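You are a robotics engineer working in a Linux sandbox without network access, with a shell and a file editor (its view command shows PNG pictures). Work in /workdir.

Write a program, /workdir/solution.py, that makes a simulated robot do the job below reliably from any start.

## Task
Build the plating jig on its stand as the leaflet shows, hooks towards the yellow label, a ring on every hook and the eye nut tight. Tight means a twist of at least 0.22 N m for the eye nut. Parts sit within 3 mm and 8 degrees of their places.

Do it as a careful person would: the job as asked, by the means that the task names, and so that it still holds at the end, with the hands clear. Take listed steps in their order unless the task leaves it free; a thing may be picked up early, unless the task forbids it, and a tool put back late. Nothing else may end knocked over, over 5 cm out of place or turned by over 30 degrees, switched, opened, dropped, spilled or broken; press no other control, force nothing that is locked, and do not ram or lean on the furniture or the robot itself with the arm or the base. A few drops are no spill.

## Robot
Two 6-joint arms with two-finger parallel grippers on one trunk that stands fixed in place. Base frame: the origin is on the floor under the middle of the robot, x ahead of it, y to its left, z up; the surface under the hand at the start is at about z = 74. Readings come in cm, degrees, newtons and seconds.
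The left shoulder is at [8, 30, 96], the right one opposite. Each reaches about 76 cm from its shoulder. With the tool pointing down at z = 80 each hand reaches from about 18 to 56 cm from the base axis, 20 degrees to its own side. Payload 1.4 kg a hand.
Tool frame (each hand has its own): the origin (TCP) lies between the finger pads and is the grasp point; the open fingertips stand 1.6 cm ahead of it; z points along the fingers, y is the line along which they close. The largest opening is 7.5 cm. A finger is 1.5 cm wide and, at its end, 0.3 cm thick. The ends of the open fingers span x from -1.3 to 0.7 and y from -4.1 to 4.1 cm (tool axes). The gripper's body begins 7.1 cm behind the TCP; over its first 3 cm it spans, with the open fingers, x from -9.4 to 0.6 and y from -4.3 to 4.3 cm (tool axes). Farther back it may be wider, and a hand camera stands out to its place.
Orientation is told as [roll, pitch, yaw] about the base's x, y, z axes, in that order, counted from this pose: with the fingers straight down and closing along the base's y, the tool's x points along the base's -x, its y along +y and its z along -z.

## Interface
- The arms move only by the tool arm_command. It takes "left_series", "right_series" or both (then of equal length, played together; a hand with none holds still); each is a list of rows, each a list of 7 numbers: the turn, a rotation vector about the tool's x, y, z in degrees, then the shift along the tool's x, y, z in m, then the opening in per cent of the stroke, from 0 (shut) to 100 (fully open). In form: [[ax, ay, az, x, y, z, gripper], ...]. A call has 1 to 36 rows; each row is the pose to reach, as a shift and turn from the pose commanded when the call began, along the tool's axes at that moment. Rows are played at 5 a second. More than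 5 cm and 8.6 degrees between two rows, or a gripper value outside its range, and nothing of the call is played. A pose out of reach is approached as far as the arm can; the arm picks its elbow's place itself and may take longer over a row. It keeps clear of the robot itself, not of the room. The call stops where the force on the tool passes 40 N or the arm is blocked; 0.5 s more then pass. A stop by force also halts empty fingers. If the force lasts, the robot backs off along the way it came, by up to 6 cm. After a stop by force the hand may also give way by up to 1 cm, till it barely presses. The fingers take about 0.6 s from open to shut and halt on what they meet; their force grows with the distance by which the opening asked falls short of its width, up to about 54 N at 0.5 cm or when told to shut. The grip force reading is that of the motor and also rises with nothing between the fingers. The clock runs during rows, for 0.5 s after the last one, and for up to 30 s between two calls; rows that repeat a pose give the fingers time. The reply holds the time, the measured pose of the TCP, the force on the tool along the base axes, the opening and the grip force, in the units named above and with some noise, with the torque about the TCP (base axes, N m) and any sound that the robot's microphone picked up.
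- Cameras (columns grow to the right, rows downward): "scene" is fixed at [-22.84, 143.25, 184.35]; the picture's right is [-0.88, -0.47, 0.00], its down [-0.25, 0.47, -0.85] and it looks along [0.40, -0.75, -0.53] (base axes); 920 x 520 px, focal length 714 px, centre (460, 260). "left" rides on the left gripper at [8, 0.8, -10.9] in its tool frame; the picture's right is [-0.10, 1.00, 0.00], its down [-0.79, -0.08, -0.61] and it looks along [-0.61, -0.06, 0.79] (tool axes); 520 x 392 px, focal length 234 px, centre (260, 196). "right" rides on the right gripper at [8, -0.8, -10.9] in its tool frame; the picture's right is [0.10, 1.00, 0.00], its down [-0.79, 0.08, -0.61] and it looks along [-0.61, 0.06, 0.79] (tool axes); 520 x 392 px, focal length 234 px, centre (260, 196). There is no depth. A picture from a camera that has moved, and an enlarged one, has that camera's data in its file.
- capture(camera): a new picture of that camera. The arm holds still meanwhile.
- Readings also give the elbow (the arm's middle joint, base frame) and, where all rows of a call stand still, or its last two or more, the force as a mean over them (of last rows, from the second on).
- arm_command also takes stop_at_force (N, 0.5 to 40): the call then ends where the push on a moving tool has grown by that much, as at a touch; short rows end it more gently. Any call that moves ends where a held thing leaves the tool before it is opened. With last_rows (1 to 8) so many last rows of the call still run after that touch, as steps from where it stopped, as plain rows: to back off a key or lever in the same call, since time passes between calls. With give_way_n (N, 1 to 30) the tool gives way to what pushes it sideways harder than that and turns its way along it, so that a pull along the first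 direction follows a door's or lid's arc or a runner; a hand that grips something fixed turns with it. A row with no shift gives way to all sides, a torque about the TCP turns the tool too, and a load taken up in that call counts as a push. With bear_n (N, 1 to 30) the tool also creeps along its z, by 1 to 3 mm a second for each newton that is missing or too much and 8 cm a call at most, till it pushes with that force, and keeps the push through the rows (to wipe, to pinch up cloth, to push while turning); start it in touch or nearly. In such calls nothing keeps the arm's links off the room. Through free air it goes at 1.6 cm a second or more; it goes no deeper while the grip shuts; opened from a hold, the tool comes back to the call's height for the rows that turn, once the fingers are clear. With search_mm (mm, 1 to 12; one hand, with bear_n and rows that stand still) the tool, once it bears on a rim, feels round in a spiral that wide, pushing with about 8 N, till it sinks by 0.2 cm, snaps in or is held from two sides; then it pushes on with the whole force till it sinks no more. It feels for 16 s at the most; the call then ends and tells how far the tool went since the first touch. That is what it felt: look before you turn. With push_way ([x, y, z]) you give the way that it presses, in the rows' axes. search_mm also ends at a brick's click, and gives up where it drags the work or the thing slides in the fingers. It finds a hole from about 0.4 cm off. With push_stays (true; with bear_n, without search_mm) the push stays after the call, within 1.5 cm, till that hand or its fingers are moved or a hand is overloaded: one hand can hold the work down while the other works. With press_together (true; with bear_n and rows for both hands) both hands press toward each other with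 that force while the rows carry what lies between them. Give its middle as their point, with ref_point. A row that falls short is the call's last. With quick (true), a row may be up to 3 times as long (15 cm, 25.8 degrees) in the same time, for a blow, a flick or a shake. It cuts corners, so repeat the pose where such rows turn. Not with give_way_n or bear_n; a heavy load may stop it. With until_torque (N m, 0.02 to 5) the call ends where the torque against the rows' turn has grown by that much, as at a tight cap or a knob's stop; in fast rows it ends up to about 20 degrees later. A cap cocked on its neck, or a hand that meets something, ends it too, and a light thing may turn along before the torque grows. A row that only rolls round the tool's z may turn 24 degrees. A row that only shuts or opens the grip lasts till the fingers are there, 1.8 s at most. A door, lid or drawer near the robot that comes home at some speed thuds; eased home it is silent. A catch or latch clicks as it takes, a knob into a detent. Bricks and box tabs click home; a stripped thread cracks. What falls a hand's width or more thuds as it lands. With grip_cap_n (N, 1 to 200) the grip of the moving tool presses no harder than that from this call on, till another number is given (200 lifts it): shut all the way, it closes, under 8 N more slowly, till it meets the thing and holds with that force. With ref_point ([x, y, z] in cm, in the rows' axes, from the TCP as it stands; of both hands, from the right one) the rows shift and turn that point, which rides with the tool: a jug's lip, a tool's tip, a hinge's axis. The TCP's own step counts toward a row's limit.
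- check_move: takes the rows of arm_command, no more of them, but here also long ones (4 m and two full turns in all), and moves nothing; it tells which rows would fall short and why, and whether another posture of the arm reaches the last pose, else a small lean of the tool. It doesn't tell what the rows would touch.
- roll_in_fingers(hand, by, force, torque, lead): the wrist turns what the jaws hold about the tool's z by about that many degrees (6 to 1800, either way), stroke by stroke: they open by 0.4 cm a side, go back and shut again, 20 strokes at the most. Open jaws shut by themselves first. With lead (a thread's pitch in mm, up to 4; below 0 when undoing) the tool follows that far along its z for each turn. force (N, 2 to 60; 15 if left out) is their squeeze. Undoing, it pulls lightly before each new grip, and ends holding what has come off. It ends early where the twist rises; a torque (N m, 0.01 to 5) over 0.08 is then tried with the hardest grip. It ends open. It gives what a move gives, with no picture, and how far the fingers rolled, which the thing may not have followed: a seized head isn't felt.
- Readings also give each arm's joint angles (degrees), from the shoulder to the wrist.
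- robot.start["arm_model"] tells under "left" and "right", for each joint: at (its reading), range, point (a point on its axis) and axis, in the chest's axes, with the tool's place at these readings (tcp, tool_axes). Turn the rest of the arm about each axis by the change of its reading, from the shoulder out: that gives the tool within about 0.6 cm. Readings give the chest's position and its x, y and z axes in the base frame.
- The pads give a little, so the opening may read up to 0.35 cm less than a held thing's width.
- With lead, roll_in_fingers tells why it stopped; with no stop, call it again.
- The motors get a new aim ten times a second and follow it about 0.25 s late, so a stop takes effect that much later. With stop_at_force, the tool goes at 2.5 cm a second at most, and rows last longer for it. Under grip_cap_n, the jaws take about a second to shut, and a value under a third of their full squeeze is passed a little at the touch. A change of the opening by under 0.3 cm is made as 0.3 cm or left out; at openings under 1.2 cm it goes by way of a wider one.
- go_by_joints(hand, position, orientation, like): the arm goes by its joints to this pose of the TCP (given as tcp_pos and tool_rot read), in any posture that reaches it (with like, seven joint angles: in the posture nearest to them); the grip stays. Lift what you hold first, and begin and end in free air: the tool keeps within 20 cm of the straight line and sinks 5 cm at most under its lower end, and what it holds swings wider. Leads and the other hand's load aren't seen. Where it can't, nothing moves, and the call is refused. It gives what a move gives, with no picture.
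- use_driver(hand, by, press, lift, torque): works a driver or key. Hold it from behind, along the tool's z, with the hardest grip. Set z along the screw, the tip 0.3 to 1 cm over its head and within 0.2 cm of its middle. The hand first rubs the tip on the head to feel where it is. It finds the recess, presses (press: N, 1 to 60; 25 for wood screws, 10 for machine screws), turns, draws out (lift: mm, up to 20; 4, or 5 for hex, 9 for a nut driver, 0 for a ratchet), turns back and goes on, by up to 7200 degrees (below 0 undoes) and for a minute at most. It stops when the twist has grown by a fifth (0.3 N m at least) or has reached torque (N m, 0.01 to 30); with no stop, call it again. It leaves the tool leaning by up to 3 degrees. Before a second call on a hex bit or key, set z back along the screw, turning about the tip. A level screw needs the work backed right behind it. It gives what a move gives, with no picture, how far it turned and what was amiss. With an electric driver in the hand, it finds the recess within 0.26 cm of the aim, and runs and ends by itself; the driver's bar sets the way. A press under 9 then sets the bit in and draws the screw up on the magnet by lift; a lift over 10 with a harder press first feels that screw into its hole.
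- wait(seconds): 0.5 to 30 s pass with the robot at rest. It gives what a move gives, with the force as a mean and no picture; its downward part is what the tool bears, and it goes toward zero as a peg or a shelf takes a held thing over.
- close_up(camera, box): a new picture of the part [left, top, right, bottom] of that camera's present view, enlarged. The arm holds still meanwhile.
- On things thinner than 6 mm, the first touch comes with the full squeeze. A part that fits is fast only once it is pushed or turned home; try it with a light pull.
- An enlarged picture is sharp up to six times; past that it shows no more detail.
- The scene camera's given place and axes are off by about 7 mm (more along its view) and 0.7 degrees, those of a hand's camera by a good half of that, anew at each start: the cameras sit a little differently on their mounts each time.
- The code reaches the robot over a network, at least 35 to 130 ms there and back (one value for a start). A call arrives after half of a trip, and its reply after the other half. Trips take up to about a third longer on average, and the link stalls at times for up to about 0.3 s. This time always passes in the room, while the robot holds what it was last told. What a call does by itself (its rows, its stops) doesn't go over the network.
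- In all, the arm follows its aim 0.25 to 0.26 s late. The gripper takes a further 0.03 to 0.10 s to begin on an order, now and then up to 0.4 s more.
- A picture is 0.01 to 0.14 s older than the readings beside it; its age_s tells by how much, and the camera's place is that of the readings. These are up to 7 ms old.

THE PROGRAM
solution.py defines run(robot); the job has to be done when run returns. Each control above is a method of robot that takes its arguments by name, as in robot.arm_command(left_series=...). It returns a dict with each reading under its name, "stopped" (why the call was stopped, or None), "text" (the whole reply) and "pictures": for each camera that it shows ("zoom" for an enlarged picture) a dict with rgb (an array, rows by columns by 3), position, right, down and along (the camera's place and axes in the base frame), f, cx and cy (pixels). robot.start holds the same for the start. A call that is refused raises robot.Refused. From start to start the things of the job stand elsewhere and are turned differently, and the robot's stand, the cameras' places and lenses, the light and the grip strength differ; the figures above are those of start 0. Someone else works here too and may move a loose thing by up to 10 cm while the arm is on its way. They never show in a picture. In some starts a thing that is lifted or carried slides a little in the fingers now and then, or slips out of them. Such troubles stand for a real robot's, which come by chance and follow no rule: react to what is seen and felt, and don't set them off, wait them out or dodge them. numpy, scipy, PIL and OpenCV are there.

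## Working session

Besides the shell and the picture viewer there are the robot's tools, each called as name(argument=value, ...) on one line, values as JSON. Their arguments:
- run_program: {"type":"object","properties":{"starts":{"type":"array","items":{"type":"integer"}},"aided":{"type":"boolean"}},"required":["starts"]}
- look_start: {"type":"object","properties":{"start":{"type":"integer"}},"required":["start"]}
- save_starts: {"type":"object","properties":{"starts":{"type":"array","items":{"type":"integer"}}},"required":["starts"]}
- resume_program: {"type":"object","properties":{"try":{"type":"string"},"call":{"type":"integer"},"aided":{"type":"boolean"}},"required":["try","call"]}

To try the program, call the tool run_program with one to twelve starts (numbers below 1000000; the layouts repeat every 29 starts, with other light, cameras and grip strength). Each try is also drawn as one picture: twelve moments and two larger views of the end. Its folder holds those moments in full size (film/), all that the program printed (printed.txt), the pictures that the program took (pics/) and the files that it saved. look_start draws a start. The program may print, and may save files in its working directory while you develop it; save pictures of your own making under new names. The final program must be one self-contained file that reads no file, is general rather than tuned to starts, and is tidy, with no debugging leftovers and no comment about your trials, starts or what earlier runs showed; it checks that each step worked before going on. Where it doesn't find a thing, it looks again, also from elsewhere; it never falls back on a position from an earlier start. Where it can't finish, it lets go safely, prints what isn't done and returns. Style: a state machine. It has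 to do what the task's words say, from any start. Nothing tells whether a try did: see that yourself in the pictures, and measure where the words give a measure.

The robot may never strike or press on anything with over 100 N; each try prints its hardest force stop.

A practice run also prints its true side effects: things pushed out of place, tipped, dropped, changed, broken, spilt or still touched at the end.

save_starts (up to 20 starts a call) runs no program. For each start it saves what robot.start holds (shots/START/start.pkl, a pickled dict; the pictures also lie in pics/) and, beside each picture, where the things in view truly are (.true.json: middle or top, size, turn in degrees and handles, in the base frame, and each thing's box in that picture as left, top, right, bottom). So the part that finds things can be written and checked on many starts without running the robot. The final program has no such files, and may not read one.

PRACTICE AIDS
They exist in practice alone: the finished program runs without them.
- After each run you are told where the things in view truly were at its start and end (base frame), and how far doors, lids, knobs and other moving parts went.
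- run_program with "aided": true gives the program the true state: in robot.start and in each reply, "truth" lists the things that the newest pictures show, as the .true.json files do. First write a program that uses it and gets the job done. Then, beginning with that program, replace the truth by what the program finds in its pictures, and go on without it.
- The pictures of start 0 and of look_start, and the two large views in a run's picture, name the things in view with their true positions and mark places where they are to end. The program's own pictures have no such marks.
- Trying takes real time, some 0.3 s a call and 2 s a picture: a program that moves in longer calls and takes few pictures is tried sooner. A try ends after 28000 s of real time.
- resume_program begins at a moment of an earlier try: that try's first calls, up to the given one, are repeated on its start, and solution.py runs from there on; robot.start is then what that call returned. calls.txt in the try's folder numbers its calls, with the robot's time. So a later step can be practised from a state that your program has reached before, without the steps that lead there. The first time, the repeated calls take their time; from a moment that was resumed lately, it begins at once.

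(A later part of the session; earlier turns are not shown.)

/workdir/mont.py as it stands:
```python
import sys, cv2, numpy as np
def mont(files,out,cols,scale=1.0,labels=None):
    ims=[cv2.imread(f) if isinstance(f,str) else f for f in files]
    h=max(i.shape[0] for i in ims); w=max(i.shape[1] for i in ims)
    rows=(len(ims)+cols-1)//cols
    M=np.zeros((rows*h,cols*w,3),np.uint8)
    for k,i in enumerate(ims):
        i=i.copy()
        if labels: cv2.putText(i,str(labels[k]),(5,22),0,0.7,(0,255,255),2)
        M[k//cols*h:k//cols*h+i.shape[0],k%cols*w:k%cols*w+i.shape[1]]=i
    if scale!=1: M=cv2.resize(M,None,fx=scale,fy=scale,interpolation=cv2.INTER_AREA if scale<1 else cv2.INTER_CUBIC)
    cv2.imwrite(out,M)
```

View /workdir/v/sc0.png

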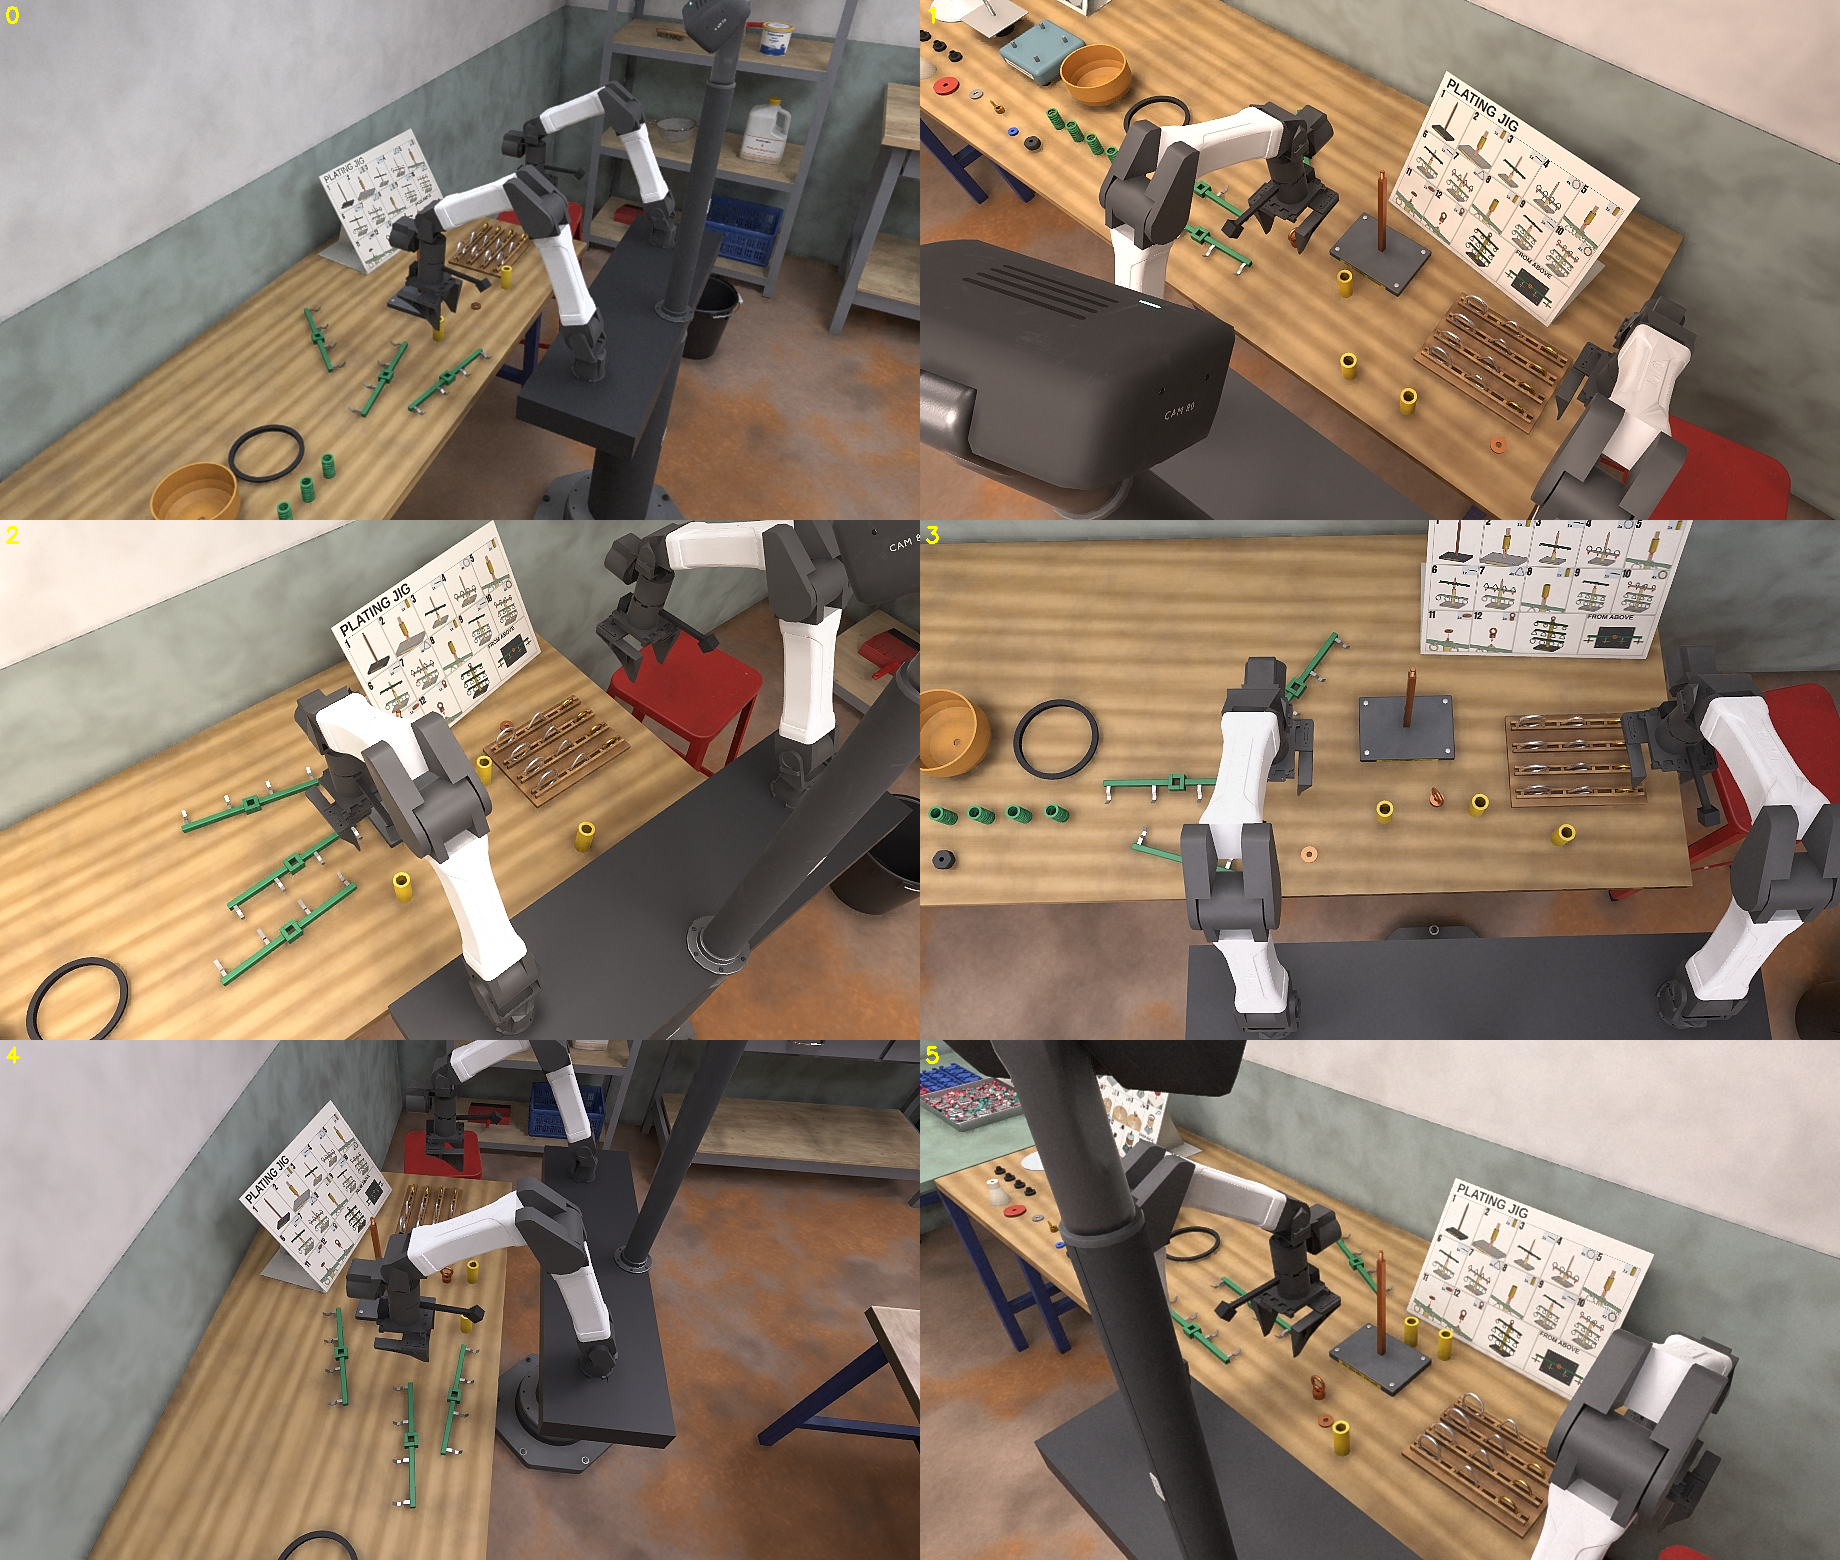

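View /workdir/v/sc6.png

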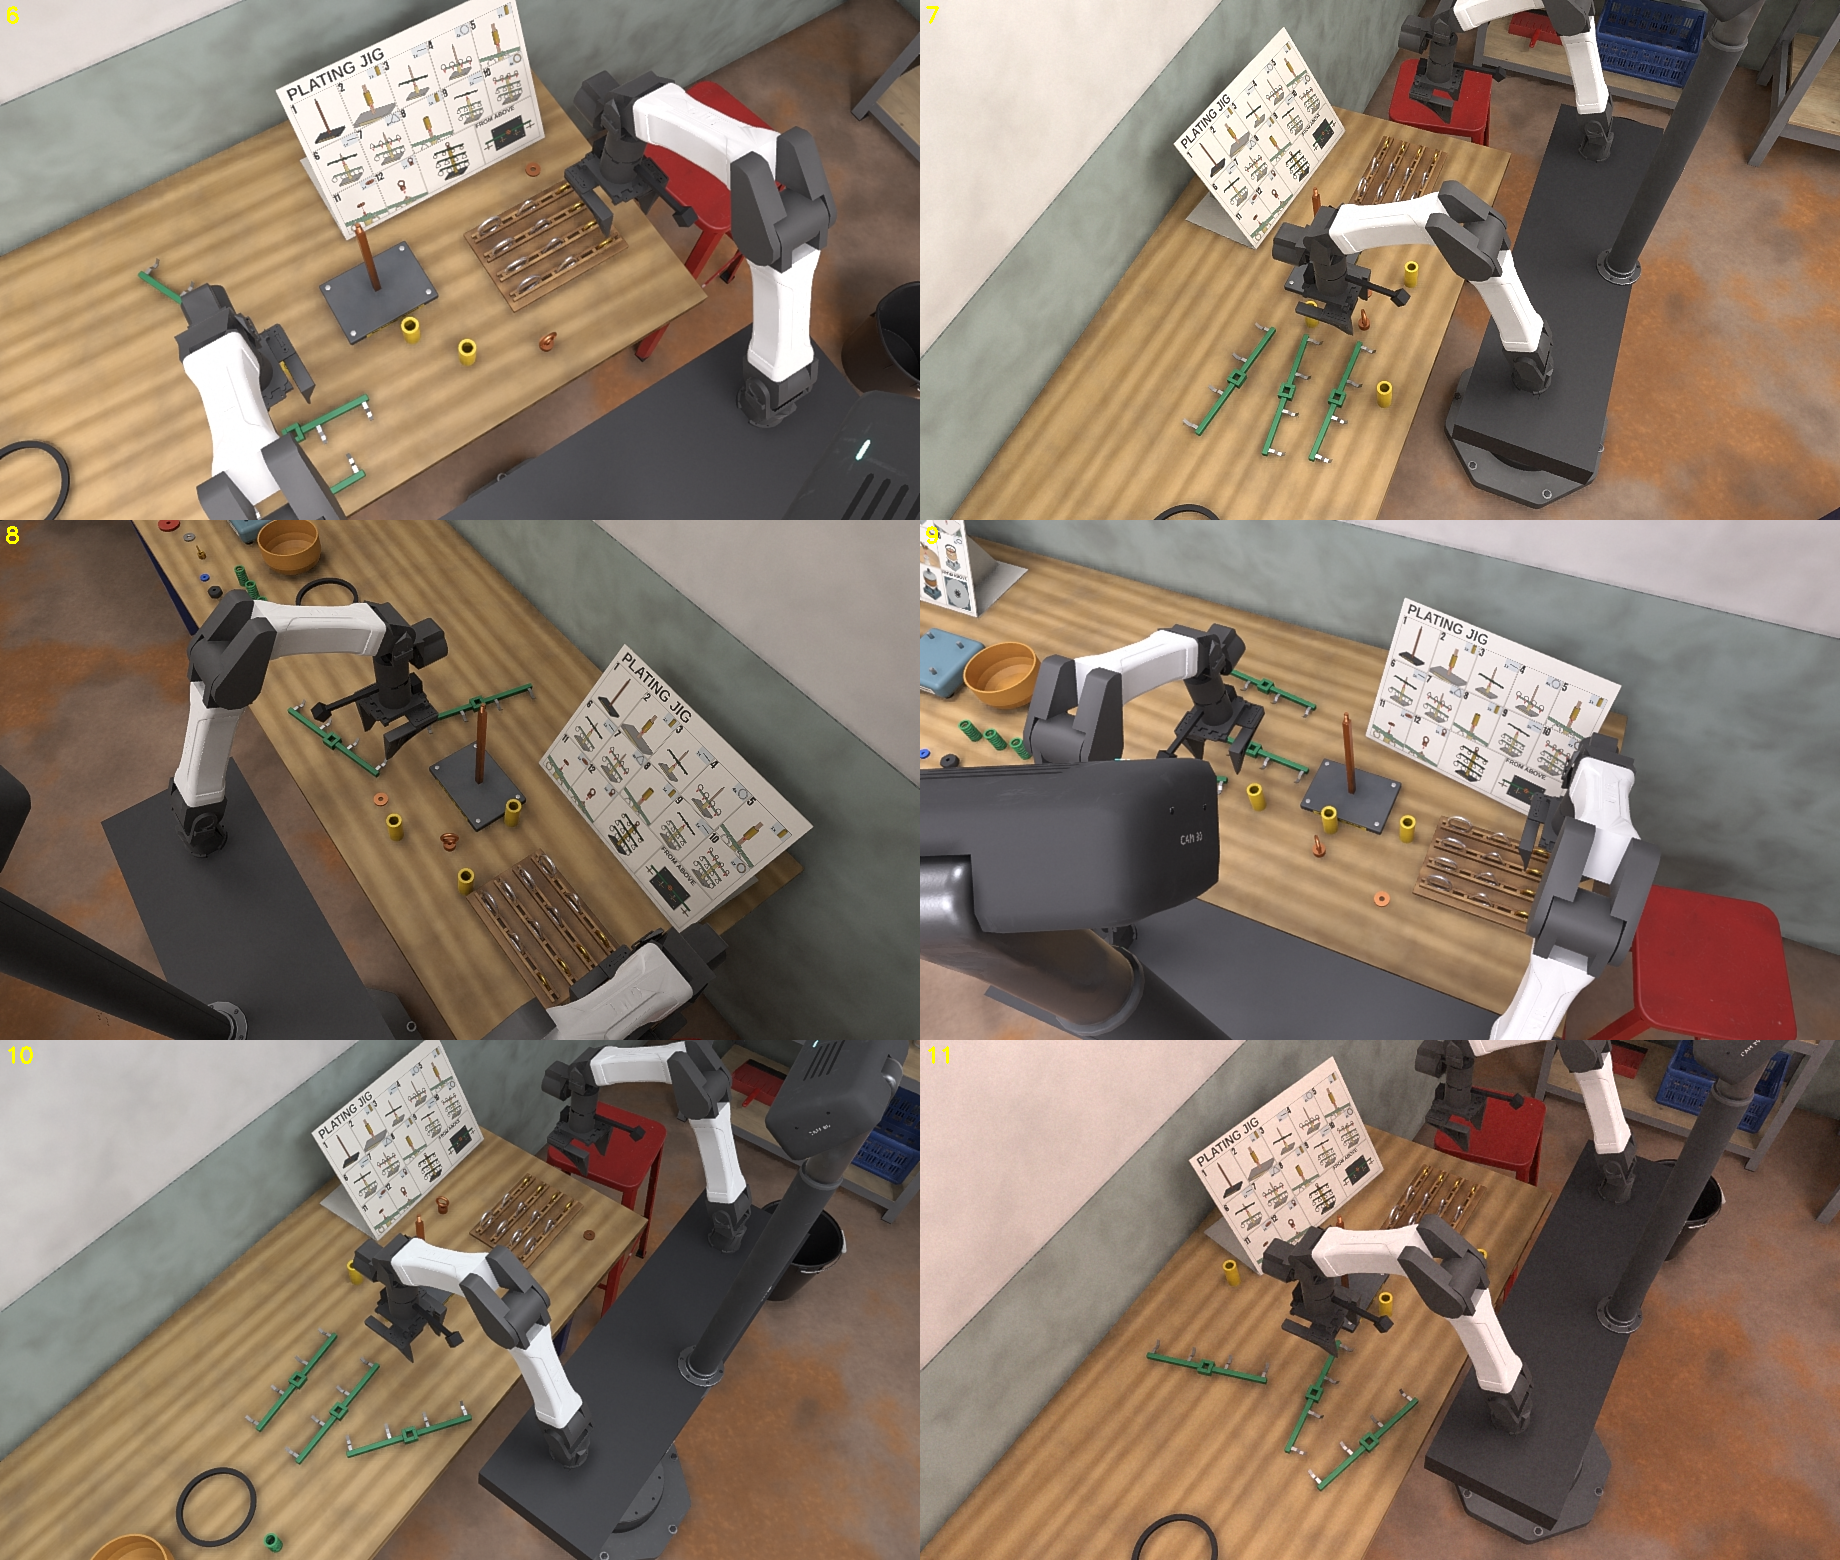

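```bash
cd /workdir; cat > solution.py <<'E'
def run(robot):
    for box in ([440,70,720,270],[470,90,580,180],[550,100,660,190],[610,130,720,220],[440,150,550,240],[520,170,630,260],[570,230,680,300],[360,180,500,320],[480,280,660,420]):
        r=robot.close_up(camera='scene',box=box)
        print(r['text'])
        p=r['pictures']['zoom']; print({k:(v if k!='rgb' else v.shape) for k,v in p.items()})
    print([k for k in r])
    print(dir(robot))
E
python3 - <<'E'
import json,glob
for s in list(range(32))+[58,59]:
    T=json.load(open(f'shots/{s}/pics/000_scene.true.json'))['things']
    print(s, [(t['name'][:4],t['centre'][:2],t['yaw']) for t in T if 'ring' not in t['name']], [ (t['name'][:3],t['centre'],t['yaw']) for t in T if 'ring' in t['name']][:1], len(T))
E
```

```text
0 [('spac', [46.6, 21.9], 49.0), ('hook', [36.0, 34.7], -101.0), ('spac', [66.3, -5.4], -152.0), ('hook', [50.9, 41.0], 101.0), ('spac', [41.3, -6.6], 170.0), ('hook', [71.5, 35.9], -39.0)] [('lar', [46.4, -13.7, 77.4], -90.0)] 16
1 [('spac', [43.3, 19.1], -101.0), ('hook', [34.9, 50.9], -87.0), ('spac', [31.0, -3.7], -154.0), ('hook', [46.0, 59.0], 90.0), ('spac', [30.2, 8.4], -49.0), ('hook', [64.9, 48.2], -135.0)] [('lar', [41.4, -3.7, 77.4], -90.0)] 16
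2 [('spac', [23.2, -1.0], 88.0), ('hook', [67.4, 42.9], 78.0), ('spac', [34.1, 30.1], -38.0), ('hook', [40.5, 49.0], 95.0), ('spac', [45.2, 4.5], 48.0), ('hook', [49.2, 42.5], -86.0)] [('lar', [36.4, -3.7, 77.4], -90.0)] 16
3 [('spac', [38.9, -3.3], -166.0), ('hook', [31.2, 43.8], 73.0), ('spac', [38.1, 12.9], 155.0), ('hook', [43.7, 49.4], -90.0), ('spac', [33.4, -17.4], 158.0), ('hook', [61.6, 27.5], -35.0)] [('lar', [41.4, -13.7, 77.4], -90.0)] 16
4 [('spac', [33.2, 16.4], 15.0), ('hook', [32.6, 34.6], -93.0), ('spac', [27.0, -16.4], -108.0), ('hook', [42.5, 45.7], 101.0), ('spac', [33.1, 0.9], -20.0), ('hook', [61.8, 27.4], 108.0)] [('lar', [41.4, -13.7, 77.4], -90.0)] 16
5 [('spac', [28.2, 13.8], -115.0), ('hook', [30.4, 58.4], 86.0), ('spac', [58.5, 14.6], -152.0), ('hook', [42.7, 55.5], -94.0), ('spac', [57.0, 22.1], -47.0), ('hook', [70.6, 48.7], 67.0)] [('lar', [36.4, 1.3, 77.4], -90.0)] 16
6 [('spac', [48.5, 26.7], 66.0), ('hook', [30.0, 37.5], 90.0), ('spac', [36.5, 1.3], -128.0), ('hook', [38.4, 31.6], -93.0), ('spac', [44.4, 7.3], 148.0), ('hook', [67.1, 35.7], 27.0)] [('lar', [41.4, -13.7, 77.4], -90.0)] 16
7 [('spac', [35.3, 10.6], 54.0), ('hook', [38.4, 41.5], -89.0), ('spac', [51.2, 27.2], -81.0), ('hook', [48.0, 43.6], -83.0), ('spac', [30.9, 38.6], 176.0), ('hook', [60.7, 44.5], 82.0)] [('lar', [41.4, -8.7, 77.4], -90.0)] 16
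8 [('spac', [55.2, 8.5], 57.0), ('hook', [36.2, 44.3], 107.0), ('spac', [40.1, 2.0], 121.0), ('hook', [56.5, 53.1], 45.0), ('spac', [35.2, 18.3], -73.0), ('hook', [65.4, 33.9], -11.0)] [('lar', [41.4, -3.7, 77.4], -90.0)] 16
9 [('spac', [41.2, 9.6], -150.0), ('hook', [39.1, 45.7], -76.0), ('spac', [40.9, 24.9], -38.0), ('hook', [67.4, 37.4], -97.0), ('spac', [44.6, -4.7], -8.0), ('hook', [50.9, 32.0], -94.0)] [('lar', [36.4, -13.7, 77.4], -90.0)] 16
10 [('spac', [42.6, 1.1], 115.0), ('hook', [34.8, 42.3], 56.0), ('spac', [68.2, 21.7], 58.0), ('hook', [49.8, 48.1], 94.0), ('spac', [55.7, 24.4], 60.0), ('hook', [61.4, 48.4], 97.0)] [('lar', [41.4, -8.7, 77.4], -90.0)] 16
11 [('spac', [73.0, 22.2], 0.0), ('hook', [29.4, 41.6], 72.0), ('spac', [39.3, 14.1], 78.0), ('hook', [41.7, 37.9], -83.0), ('spac', [26.4, -5.4], -121.0), ('hook', [65.8, 42.1], 14.0)] [('lar', [36.4, -8.7, 77.4], -90.0)] 16
12 [('spac', [35.0, 10.4], 158.0), ('hook', [38.4, 34.4], -110.0), ('spac', [44.7, -9.9], -166.0), ('hook', [50.4, 29.5], -90.0), ('spac', [52.4, -9.1], 173.0), ('hook', [69.9, 24.0], -77.0)] [('lar', [46.4, -18.7, 77.4], -90.0)] 16
13 [('spac', [30.1, -17.4], 142.0), ('hook', [38.2, 36.4], 90.0), ('spac', [66.5, 5.3], 57.0), ('hook', [48.6, 34.6], -91.0), ('hook', [72.7, 22.5], 166.0)] [('lar', [41.4, -18.7, 77.4], -90.0)] 16
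14 [('spac', [36.0, 31.5], 58.0), ('hook', [24.9, 27.5], -109.0), ('spac', [43.7, 4.7], -9.0), ('hook', [37.4, 49.6], -89.0), ('spac', [55.1, 17.5], -171.0), ('hook', [49.6, 42.5], 111.0)] [('lar', [31.4, -3.7, 77.4], -90.0)] 16
15 [('spac', [35.3, 34.0], -108.0), ('hook', [25.4, 46.2], 87.0), ('spac', [23.1, 25.3], -18.0), ('hook', [45.9, 57.3], -79.0), ('spac', [41.5, 35.7], 107.0), ('hook', [60.5, 44.7], 110.0)] [('lar', [36.4, 1.3, 77.4], -90.0)] 16
16 [('spac', [37.8, 5.9], -139.0), ('hook', [41.4, 33.8], 104.0), ('spac', [51.2, 7.3], 135.0), ('hook', [51.6, 29.2], -90.0), ('spac', [38.5, 13.2], 39.0), ('hook', [71.2, 20.8], -19.0)] [('lar', [46.4, -18.7, 77.4], -90.0)] 16
17 [('spac', [62.0, 25.3], 76.0), ('hook', [30.6, 41.2], -83.0), ('spac', [31.9, 7.7], -12.0), ('hook', [43.3, 41.1], 104.0), ('spac', [33.7, 17.5], -59.0), ('hook', [60.4, 45.3], 95.0)] [('lar', [36.4, -8.7, 77.4], -90.0)] 16
18 [('spac', [45.5, -2.9], 4.0), ('hook', [36.8, 32.4], -90.0), ('spac', [30.8, 37.8], 22.0), ('hook', [51.7, 41.9], 94.0), ('spac', [37.9, 1.3], 119.0), ('hook', [67.1, 31.9], 60.0)] [('lar', [41.4, -13.7, 77.4], -90.0)] 16
19 [('spac', [33.7, 28.6], -69.0), ('hook', [30.9, 47.0], -92.0), ('spac', [36.9, 21.8], -63.0), ('hook', [48.1, 43.5], 78.0), ('spac', [30.2, -8.2], -65.0), ('hook', [72.3, 32.8], -78.0)] [('lar', [36.4, -3.7, 77.4], -90.0)] 16
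20 [('spac', [40.7, 4.0], -80.0), ('hook', [36.5, 40.0], -79.0), ('spac', [46.9, 44.4], 164.0), ('hook', [59.5, 27.2], 1.0), ('spac', [45.9, 2.2], -1.0), ('hook', [74.9, 47.5], -65.0)] [('lar', [46.4, -8.7, 77.4], -90.0)] 16
21 [('spac', [65.7, 30.2], 52.0), ('hook', [38.2, 48.2], -78.0), ('spac', [30.7, 0.9], 153.0), ('hook', [48.1, 50.6], -90.0), ('spac', [40.8, 17.0], -92.0), ('hook', [56.7, 44.3], -83.0)] [('lar', [41.4, -3.7, 77.4], -90.0)] 16
22 [('spac', [26.0, 14.9], -107.0), ('hook', [29.3, 58.2], 92.0), ('spac', [32.8, 33.8], -144.0), ('hook', [38.1, 51.2], 94.0), ('spac', [26.6, -9.4], 71.0), ('hook', [54.9, 52.6], 143.0)] [('lar', [36.4, 1.3, 77.4], -90.0)] 16
23 [('spac', [38.8, -0.7], -113.0), ('hook', [32.8, 41.2], -118.0), ('spac', [36.0, 8.7], 92.0), ('hook', [45.8, 38.4], -92.0), ('spac', [60.1, 18.6], 142.0), ('hook', [75.6, 31.7], -18.0)] [('lar', [41.4, -13.7, 77.4], -90.0)] 16
24 [('spac', [34.6, 42.5], -4.0), ('hook', [43.9, 37.5], -86.0), ('spac', [36.0, 26.8], 144.0), ('hook', [51.9, 35.1], -89.0), ('spac', [44.2, 8.8], -109.0), ('hook', [77.5, 39.1], -97.0)] [('lar', [46.4, -13.7, 77.4], -90.0)] 16
25 [('spac', [54.0, 39.3], 128.0), ('hook', [37.6, 51.2], 90.0), ('spac', [29.9, 45.1], 81.0), ('hook', [46.4, 35.2], -95.0), ('spac', [54.3, -0.5], 173.0), ('hook', [65.4, 26.9], -12.0)] [('lar', [41.4, -8.7, 77.4], -90.0)] 16
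26 [('spac', [35.4, 17.9], -103.0), ('hook', [30.8, 60.6], -105.0), ('hook', [69.9, 52.1], 127.0), ('spac', [28.8, 19.8], -93.0), ('hook', [49.9, 56.4], 112.0)] [('lar', [36.4, 1.3, 77.4], -90.0)] 16
27 [('spac', [65.1, 30.2], -113.0), ('hook', [33.6, 41.2], -106.0), ('spac', [42.2, 2.2], -11.0), ('hook', [44.6, 42.9], -88.0), ('spac', [46.1, 14.2], -136.0), ('hook', [61.9, 56.9], -134.0)] [('lar', [41.4, -3.7, 77.4], -90.0)] 16
28 [('spac', [39.6, 34.4], 10.0), ('hook', [31.0, 76.5], -62.0), ('spac', [28.7, 15.3], 37.0), ('hook', [47.5, 82.7], -88.0), ('spac', [58.9, 45.3], -141.0), ('hook', [66.2, 71.5], 45.0)] [('lar', [36.4, 21.3, 77.4], -90.0)] 16
29 [('spac', [46.6, 21.9], 49.0), ('hook', [36.0, 34.7], -101.0), ('spac', [66.3, -5.4], -152.0), ('hook', [50.9, 41.0], 101.0), ('spac', [41.3, -6.6], 170.0), ('hook', [71.5, 35.9], -39.0)] [('lar', [46.4, -13.7, 77.4], -90.0)] 16
30 [('spac', [43.3, 19.1], -101.0), ('hook', [34.9, 50.9], -87.0), ('spac', [31.0, -3.7], -154.0), ('hook', [46.0, 59.0], 90.0), ('spac', [30.2, 8.4], -49.0), ('hook', [64.9, 48.2], -135.0)] [('lar', [41.4, -3.7, 77.4], -90.0)] 16
31 [('hook', [67.4, 42.9], 78.0), ('spac', [34.1, 30.1], -38.0), ('hook', [40.5, 49.0], 95.0), ('spac', [45.2, 4.5], 48.0), ('hook', [49.2, 42.5], -86.0)] [('lar', [36.4, -3.7, 77.4], -90.0)] 16
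58 [('spac', [46.6, 21.9], 49.0), ('hook', [36.0, 34.7], -101.0), ('spac', [66.3, -5.4], -152.0), ('hook', [50.9, 41.0], 101.0), ('spac', [41.3, -6.6], 170.0), ('hook', [71.5, 35.9], -39.0)] [('lar', [46.4, -13.7, 77.4], -90.0)] 16
59 [('spac', [43.3, 19.1], -101.0), ('hook', [34.9, 50.9], -87.0), ('spac', [31.0, -3.7], -154.0), ('hook', [46.0, 59.0], 90.0), ('spac', [30.2, 8.4], -49.0), ('hook', [64.9, 48.2], -135.0)] [('lar', [41.4, -3.7, 77.4], -90.0)] 16
```

run_program(starts=[9], aided=true)

```text
start 9: the program ran to its end; ended at 1 s after 9 calls; force stops 0; side effects: none; picture: runs/004_start9/film.png
truly, at the start (base frame, cm): spacer tube middle [41.2, 9.6, 77.0], turned -150.0 degrees; hook bar middle [39.1, 45.7, 74.8], turned -76.0 degrees; large ring middle [36.4, -13.7, 77.4], turned -90.0 degrees; large ring middle [40.2, -13.7, 77.4], turned -90.0 degrees; large ring middle [44.4, -13.7, 77.4], turned -90.0 degrees; large ring middle [49.0, -13.7, 77.4], turned -90.0 degrees; spacer tube middle [40.9, 24.9, 77.0], turned -38.0 degrees; hook bar middle [67.4, 37.4, 74.8], turned -97.0 degrees; triangle ring middle [36.2, -21.5, 77.1], turned -90.0 degrees; triangle ring middle [40.4, -21.5, 77.1], turned -90.0 degrees; triangle ring middle [44.6, -21.5, 77.1], turned -90.0 degrees; triangle ring middle [48.8, -21.5, 77.1], turned -90.0 degrees; spacer tube middle [44.6, -4.7, 77.0], turned -8.0 degrees; hook bar middle [50.9, 32.0, 74.8], turned -94.0 degrees; small ring middle [36.0, -29.3, 76.7], turned -90.0 degrees; small ring middle [40.2, -29.3, 76.7], turned -90.0 degrees
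truly, at the end (base frame, cm): spacer tube middle [41.2, 9.6, 77.0], turned -150.0 degrees; hook bar middle [39.1, 45.7, 74.8], turned -76.0 degrees; large ring middle [36.4, -13.7, 77.4], turned -90.0 degrees; large ring middle [40.2, -13.7, 77.4], turned -90.0 degrees; large ring middle [44.4, -13.7, 77.4], turned -90.0 degrees; large ring middle [49.0, -13.7, 77.4], turned -90.0 degrees; spacer tube middle [40.9, 24.9, 77.0], turned -38.0 degrees; hook bar middle [67.4, 37.4, 74.8], turned -97.0 degrees; triangle ring middle [36.2, -21.5, 77.1], turned -90.0 degrees; triangle ring middle [40.4, -21.5, 77.1], turned -90.0 degrees; triangle ring middle [44.6, -21.5, 77.1], turned -90.0 degrees; triangle ring middle [48.8, -21.5, 77.1], turned -90.0 degrees; spacer tube middle [44.6, -4.7, 77.0], turned -8.0 degrees; hook bar middle [50.9, 32.0, 74.8], turned -94.0 degrees; small ring middle [36.0, -29.3, 76.7], turned -90.0 degrees; small ring middle [40.2, -29.3, 76.7], turned -90.0 degrees
-0.5337]), 'along': array([ 0.4992,  0.1888, -0.8457]), 'f': 3509.5, 'cx': -377.8, 'cy': 924.4, 'age_s': 0.04, 'rgb': (520, 920, 3)}
5.78 times; it has an f, cx and cy of its own
{'position': array([ -7.12, -18.9 , 177.72]), 'right': array([ 0.3538, -0.9353,  0.    ]), 'down': array([-0.791 , -0.2992, -0.5337]), 'along': array([ 0.4992,  0.1888, -0.8457]), 'f': 3509.5, 'cx': -724.4, 'cy': 751.1, 'age_s': 0.021, 'rgb': (520, 920, 3)}
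5.78 times; it has an f, cx and cy of its own
{'position': array([ -7.12, -18.9 , 177.72]), 'right': array([ 0.3538, -0.9353,  0.    ]), 'down': array([-0.791 , -0.2992, -0.5337]), 'along': array([ 0.4992,  0.1888, -0.8457]), 'f': 3509.5, 'cx': 257.8, 'cy': 635.6, 'age_s': 0.034, 'rgb': (520, 920, 3)}
5.78 times; it has an f, cx and cy of its own
{'position': array([ -7.12, -18.9 , 177.72]), 'right': array([ 0.3538, -0.9353,  0.    ]), 'down': array([-0.791 , -0.2992, -0.5337]), 'along': array([ 0.4992,  0.1888, -0.8457]), 'f': 3509.5, 'cx': -204.4, 'cy': 520.0, 'age_s': 0.028, 'rgb': (520, 920, 3)}
7.43 times; it has an f, cx and cy of its own
{'position': array([ -7.12, -18.9 , 177.72]), 'right': array([ 0.3538, -0.9353,  0.    ]), 'down': array([-0.791 , -0.2992, -0.5337]), 'along': array([ 0.4992,  0.1888, -0.8457]), 'f': 4512.2, 'cx': -765.7, 'cy': 222.9, 'age_s': 0.042, 'rgb': (520, 920, 3)}
3.71 times; it has an f, cx and cy of its own
{'position': array([ -7.12, -18.9 , 177.72]), 'right': array([ 0.3538, -0.9353,  0.    ]), 'down': array([-0.791 , -0.2992, -0.5337]), 'along': array([ 0.4992,  0.1888, -0.8457]), 'f': 2256.1, 'cx': 571.4, 'cy': 297.1, 'age_s': 0.022, 'rgb': (520, 920, 3)}
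3.71 times; it has an f, cx and cy of its own
{'position': array([ -7.12, -18.9 , 177.72]), 'right': array([ 0.3538, -0.9353,  0.    ]), 'down': array([-0.791 , -0.2992, -0.5337]), 'along': array([ 0.4992,  0.1888, -0.8457]), 'f': 2256.1, 'cx': 51.4, 'cy': -74.3, 'age_s': 0.046, 'rgb': (520, 920, 3)}
['stopped', 'text', '3.71 times; it has an f, cx and cy of its own', 'truth', 'pictures']
['Refused', '__class__', '__delattr__', '__dict__', '__dir__', '__doc__', '__eq__', '__firstlineno__', '__format__', '__ge__', '__getattr__', '__getattribute__', '__getstate__', '__gt__', '__hash__', '__init__', '__init_subclass__', '__le__', '__lt__', '__module__', '__ne__', '__new__', '__reduce__', '__reduce_ex__', '__repr__', '__setattr__', '__sizeof__', '__static_attributes__', '__str__', '__subclasshook__', '__weakref__', '_answer', '_n', 'start']
```

```bash
cd /workdir; ls -R runs/004_start9; cat runs/004_start9/calls.txt
```

```text
runs/004_start9:
calls.txt
film
film.png
pics
printed.txt
solution.py

runs/004_start9/film:
00_0s.png
01_0s.png
02_0s.png
03_0s.png
04_0s.png
05_0s.png
06_1s.png
07_1s.png
08_1s.png
09_1s.png
10_1s.png
11_1s.png

runs/004_start9/pics:
000_left.json
000_left.png
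000_right.json
000_right.png
000_scene.json
000_scene.png
001_zoom.json
001_zoom.png
002_zoom.json
002_zoom.png
003_zoom.json
003_zoom.png
004_zoom.json
004_zoom.png
005_zoom.json
005_zoom.png
006_zoom.json
006_zoom.png
007_zoom.json
007_zoom.png
008_zoom.json
008_zoom.png
009_zoom.json
009_zoom.png
1 0.1 s close_up
2 0.1 s close_up
3 0.2 s close_up
4 0.3 s close_up
5 0.4 s close_up
6 0.4 s close_up
7 0.5 s close_up
8 0.6 s close_up
9 0.7 s close_up
```

```bash
cd /workdir; cat > solution.py <<'E'
def run(robot):
    for y in (100,150,200):
        for x in (440,520,600):
            yy=y+int((x-440)*0.35)-10
            r=robot.close_up(camera='scene',box=[x,yy,x+120,yy+68])
E
python3 -c "
from mont import *
mont([f'runs/004_start9/pics/00{i}_zoom.png' for i in (1,2,3,4,5,6)],'v/a.png',2)
"
```

```text
(no output)
```

View /workdir/v/a.png

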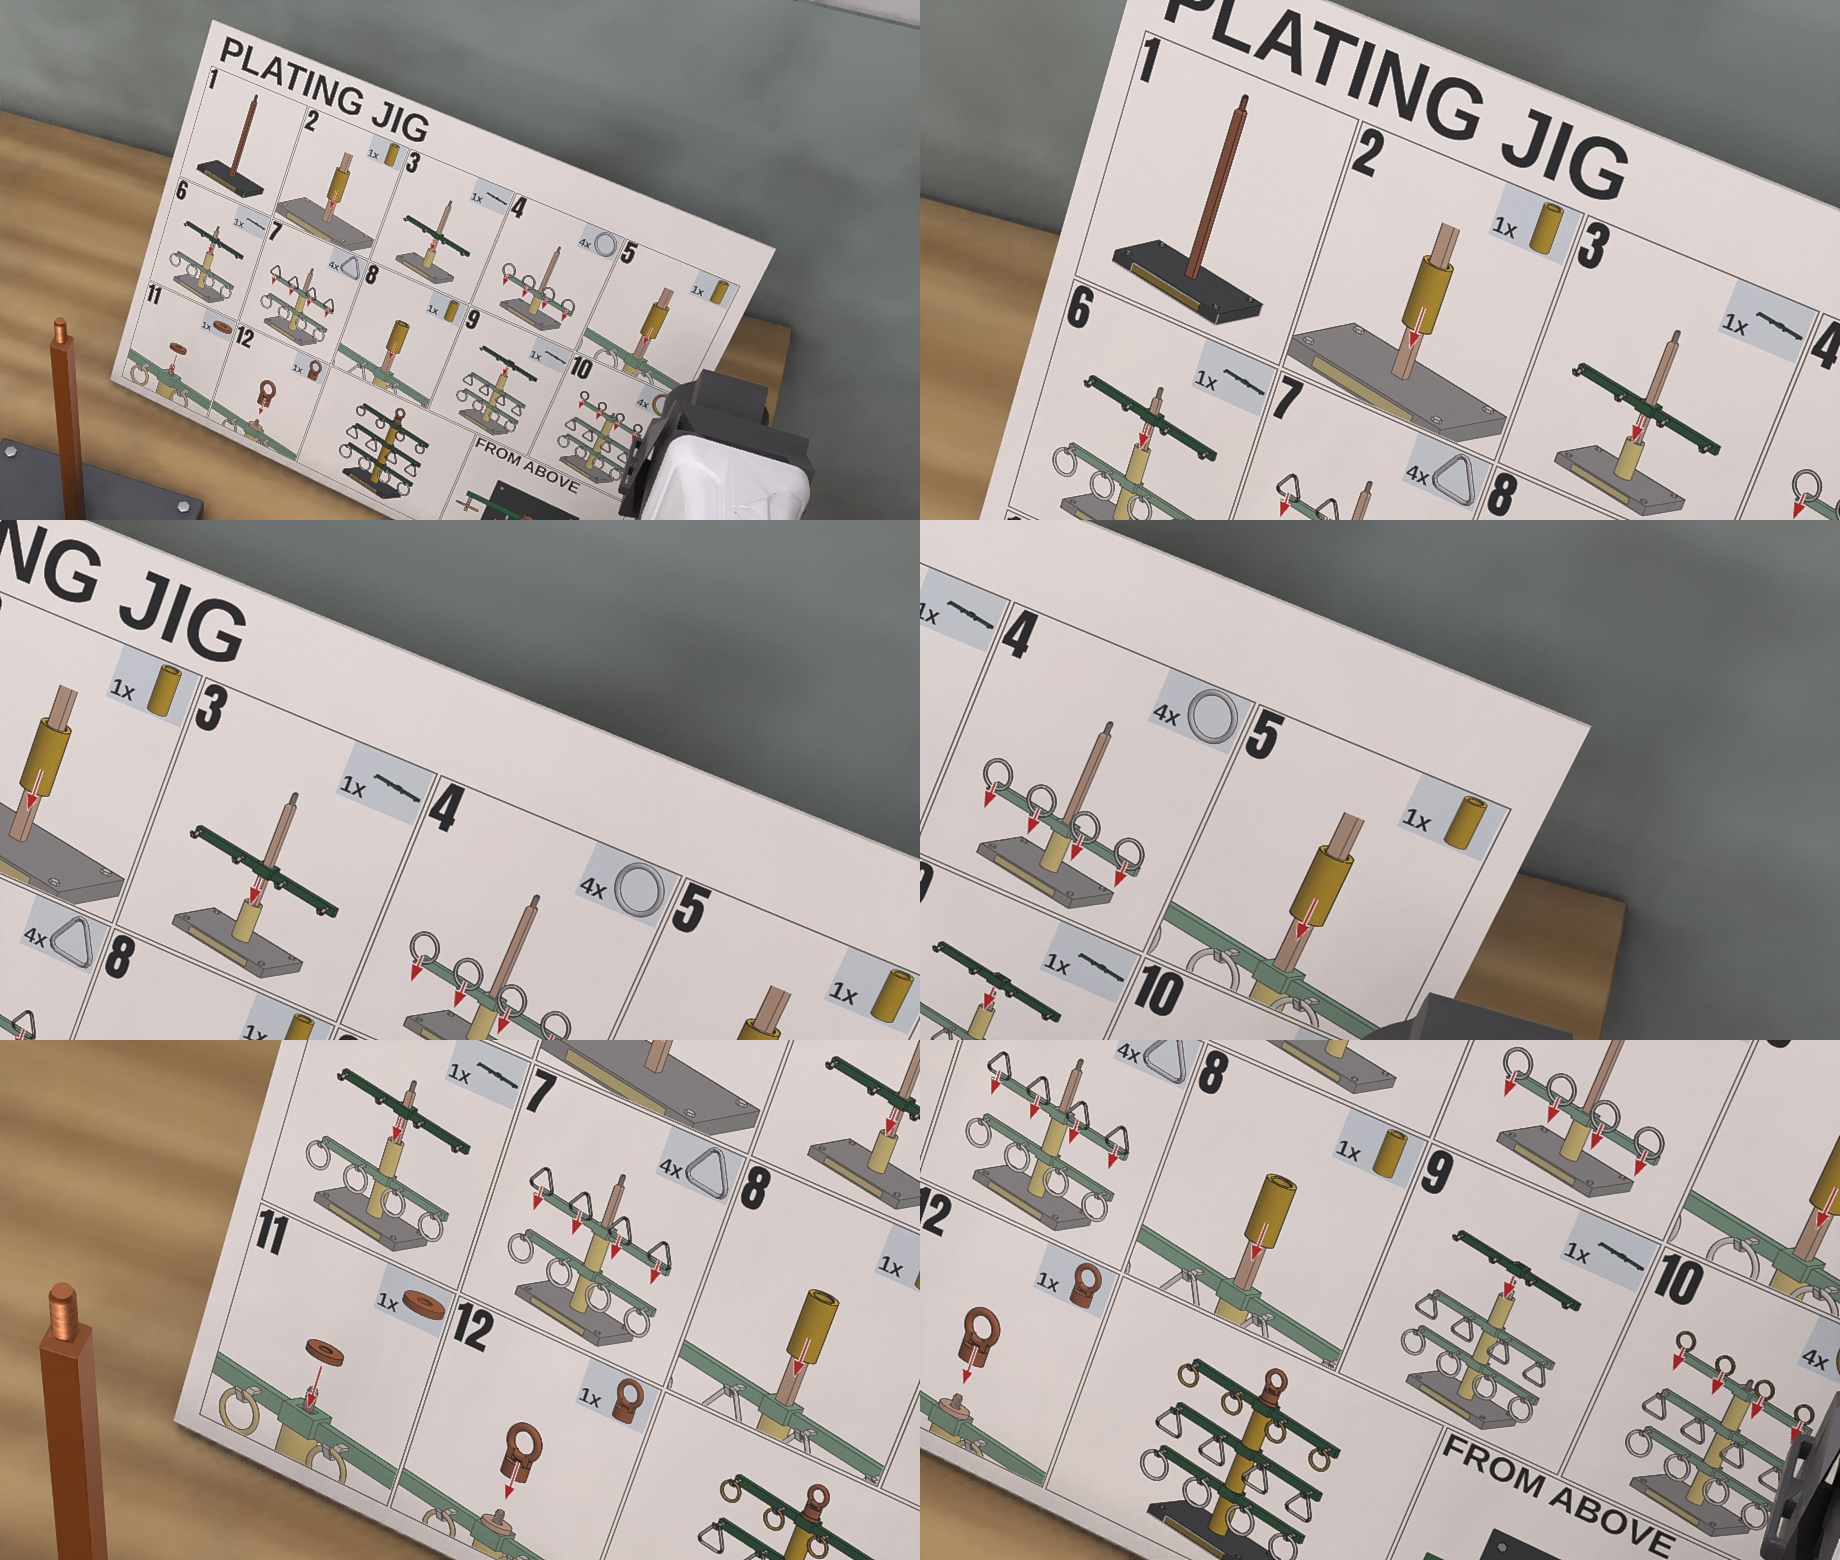

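View /workdir/runs/004_start9/film.png

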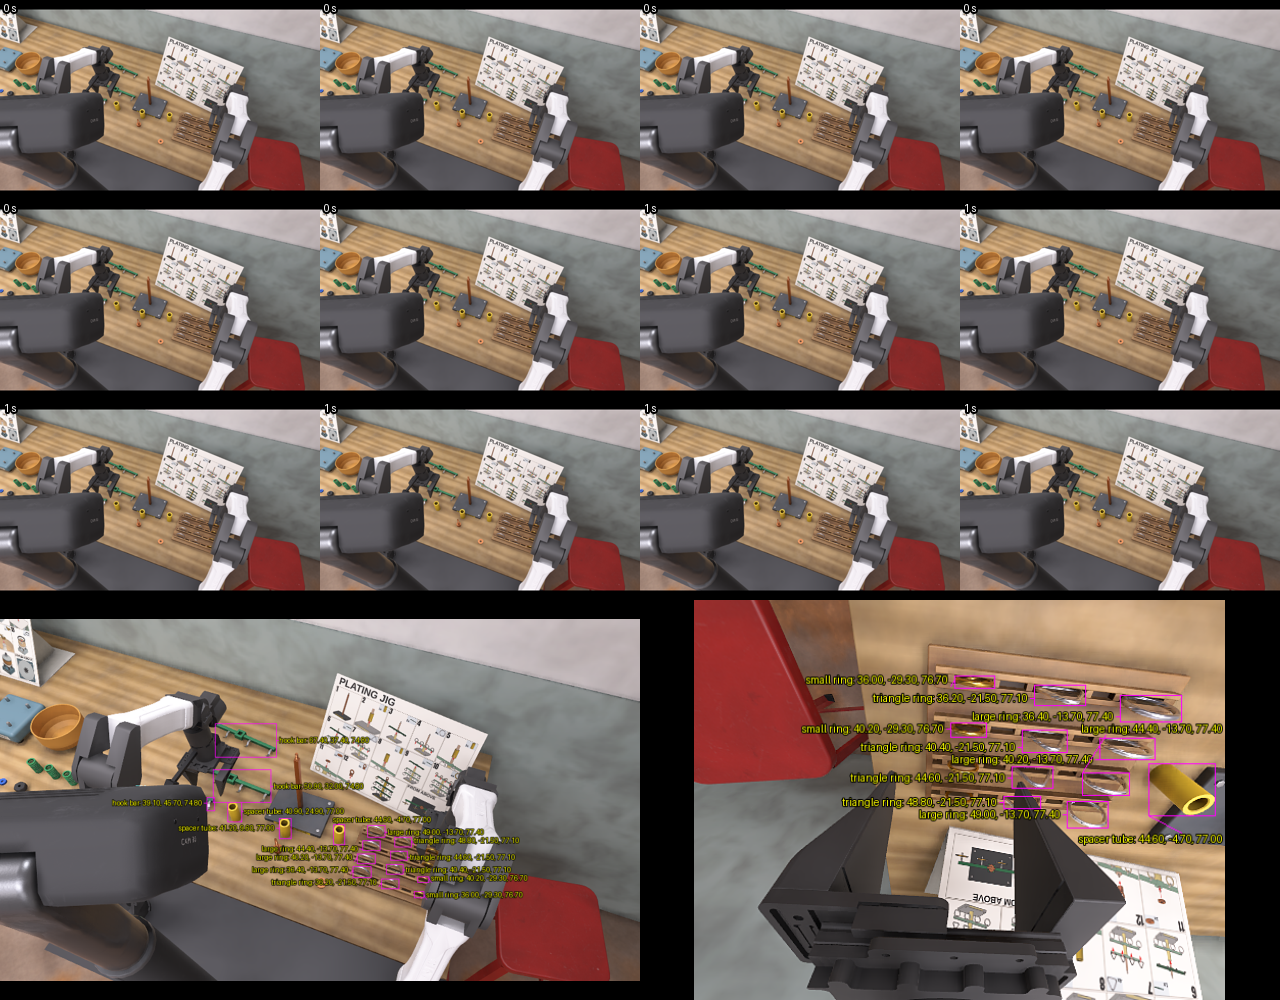

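```bash
cd /workdir; cat > solution.py <<'E'
import numpy as np, json
def proj(p,P):
    d=np.array(P)-p['position']
    z=d@p['along']
    return p['cx']+p['f']*(d@p['right'])/z, p['cy']+p['f']*(d@p['down'])/z
def run(robot):
    p=robot.start['pictures']['scene']
    for box in ([640,100,790,185],[660,110,750,160],[430,140,550,250],[430,210,550,280],[570,180,740,290],[580,240,680,296],[490,255,570,300],[360,315,420,350],[190,240,330,320],[220,245,290,285],[370,100,440,180]):
        r=robot.close_up(camera='scene',box=box)
        print(box,[t for t in r['truth']['things'] if 'ring' not in t['name']] if isinstance(r['truth'],dict) else [t for t in r['truth'] if 'ring' not in t['name']])
E
```

```text
(no output)
```

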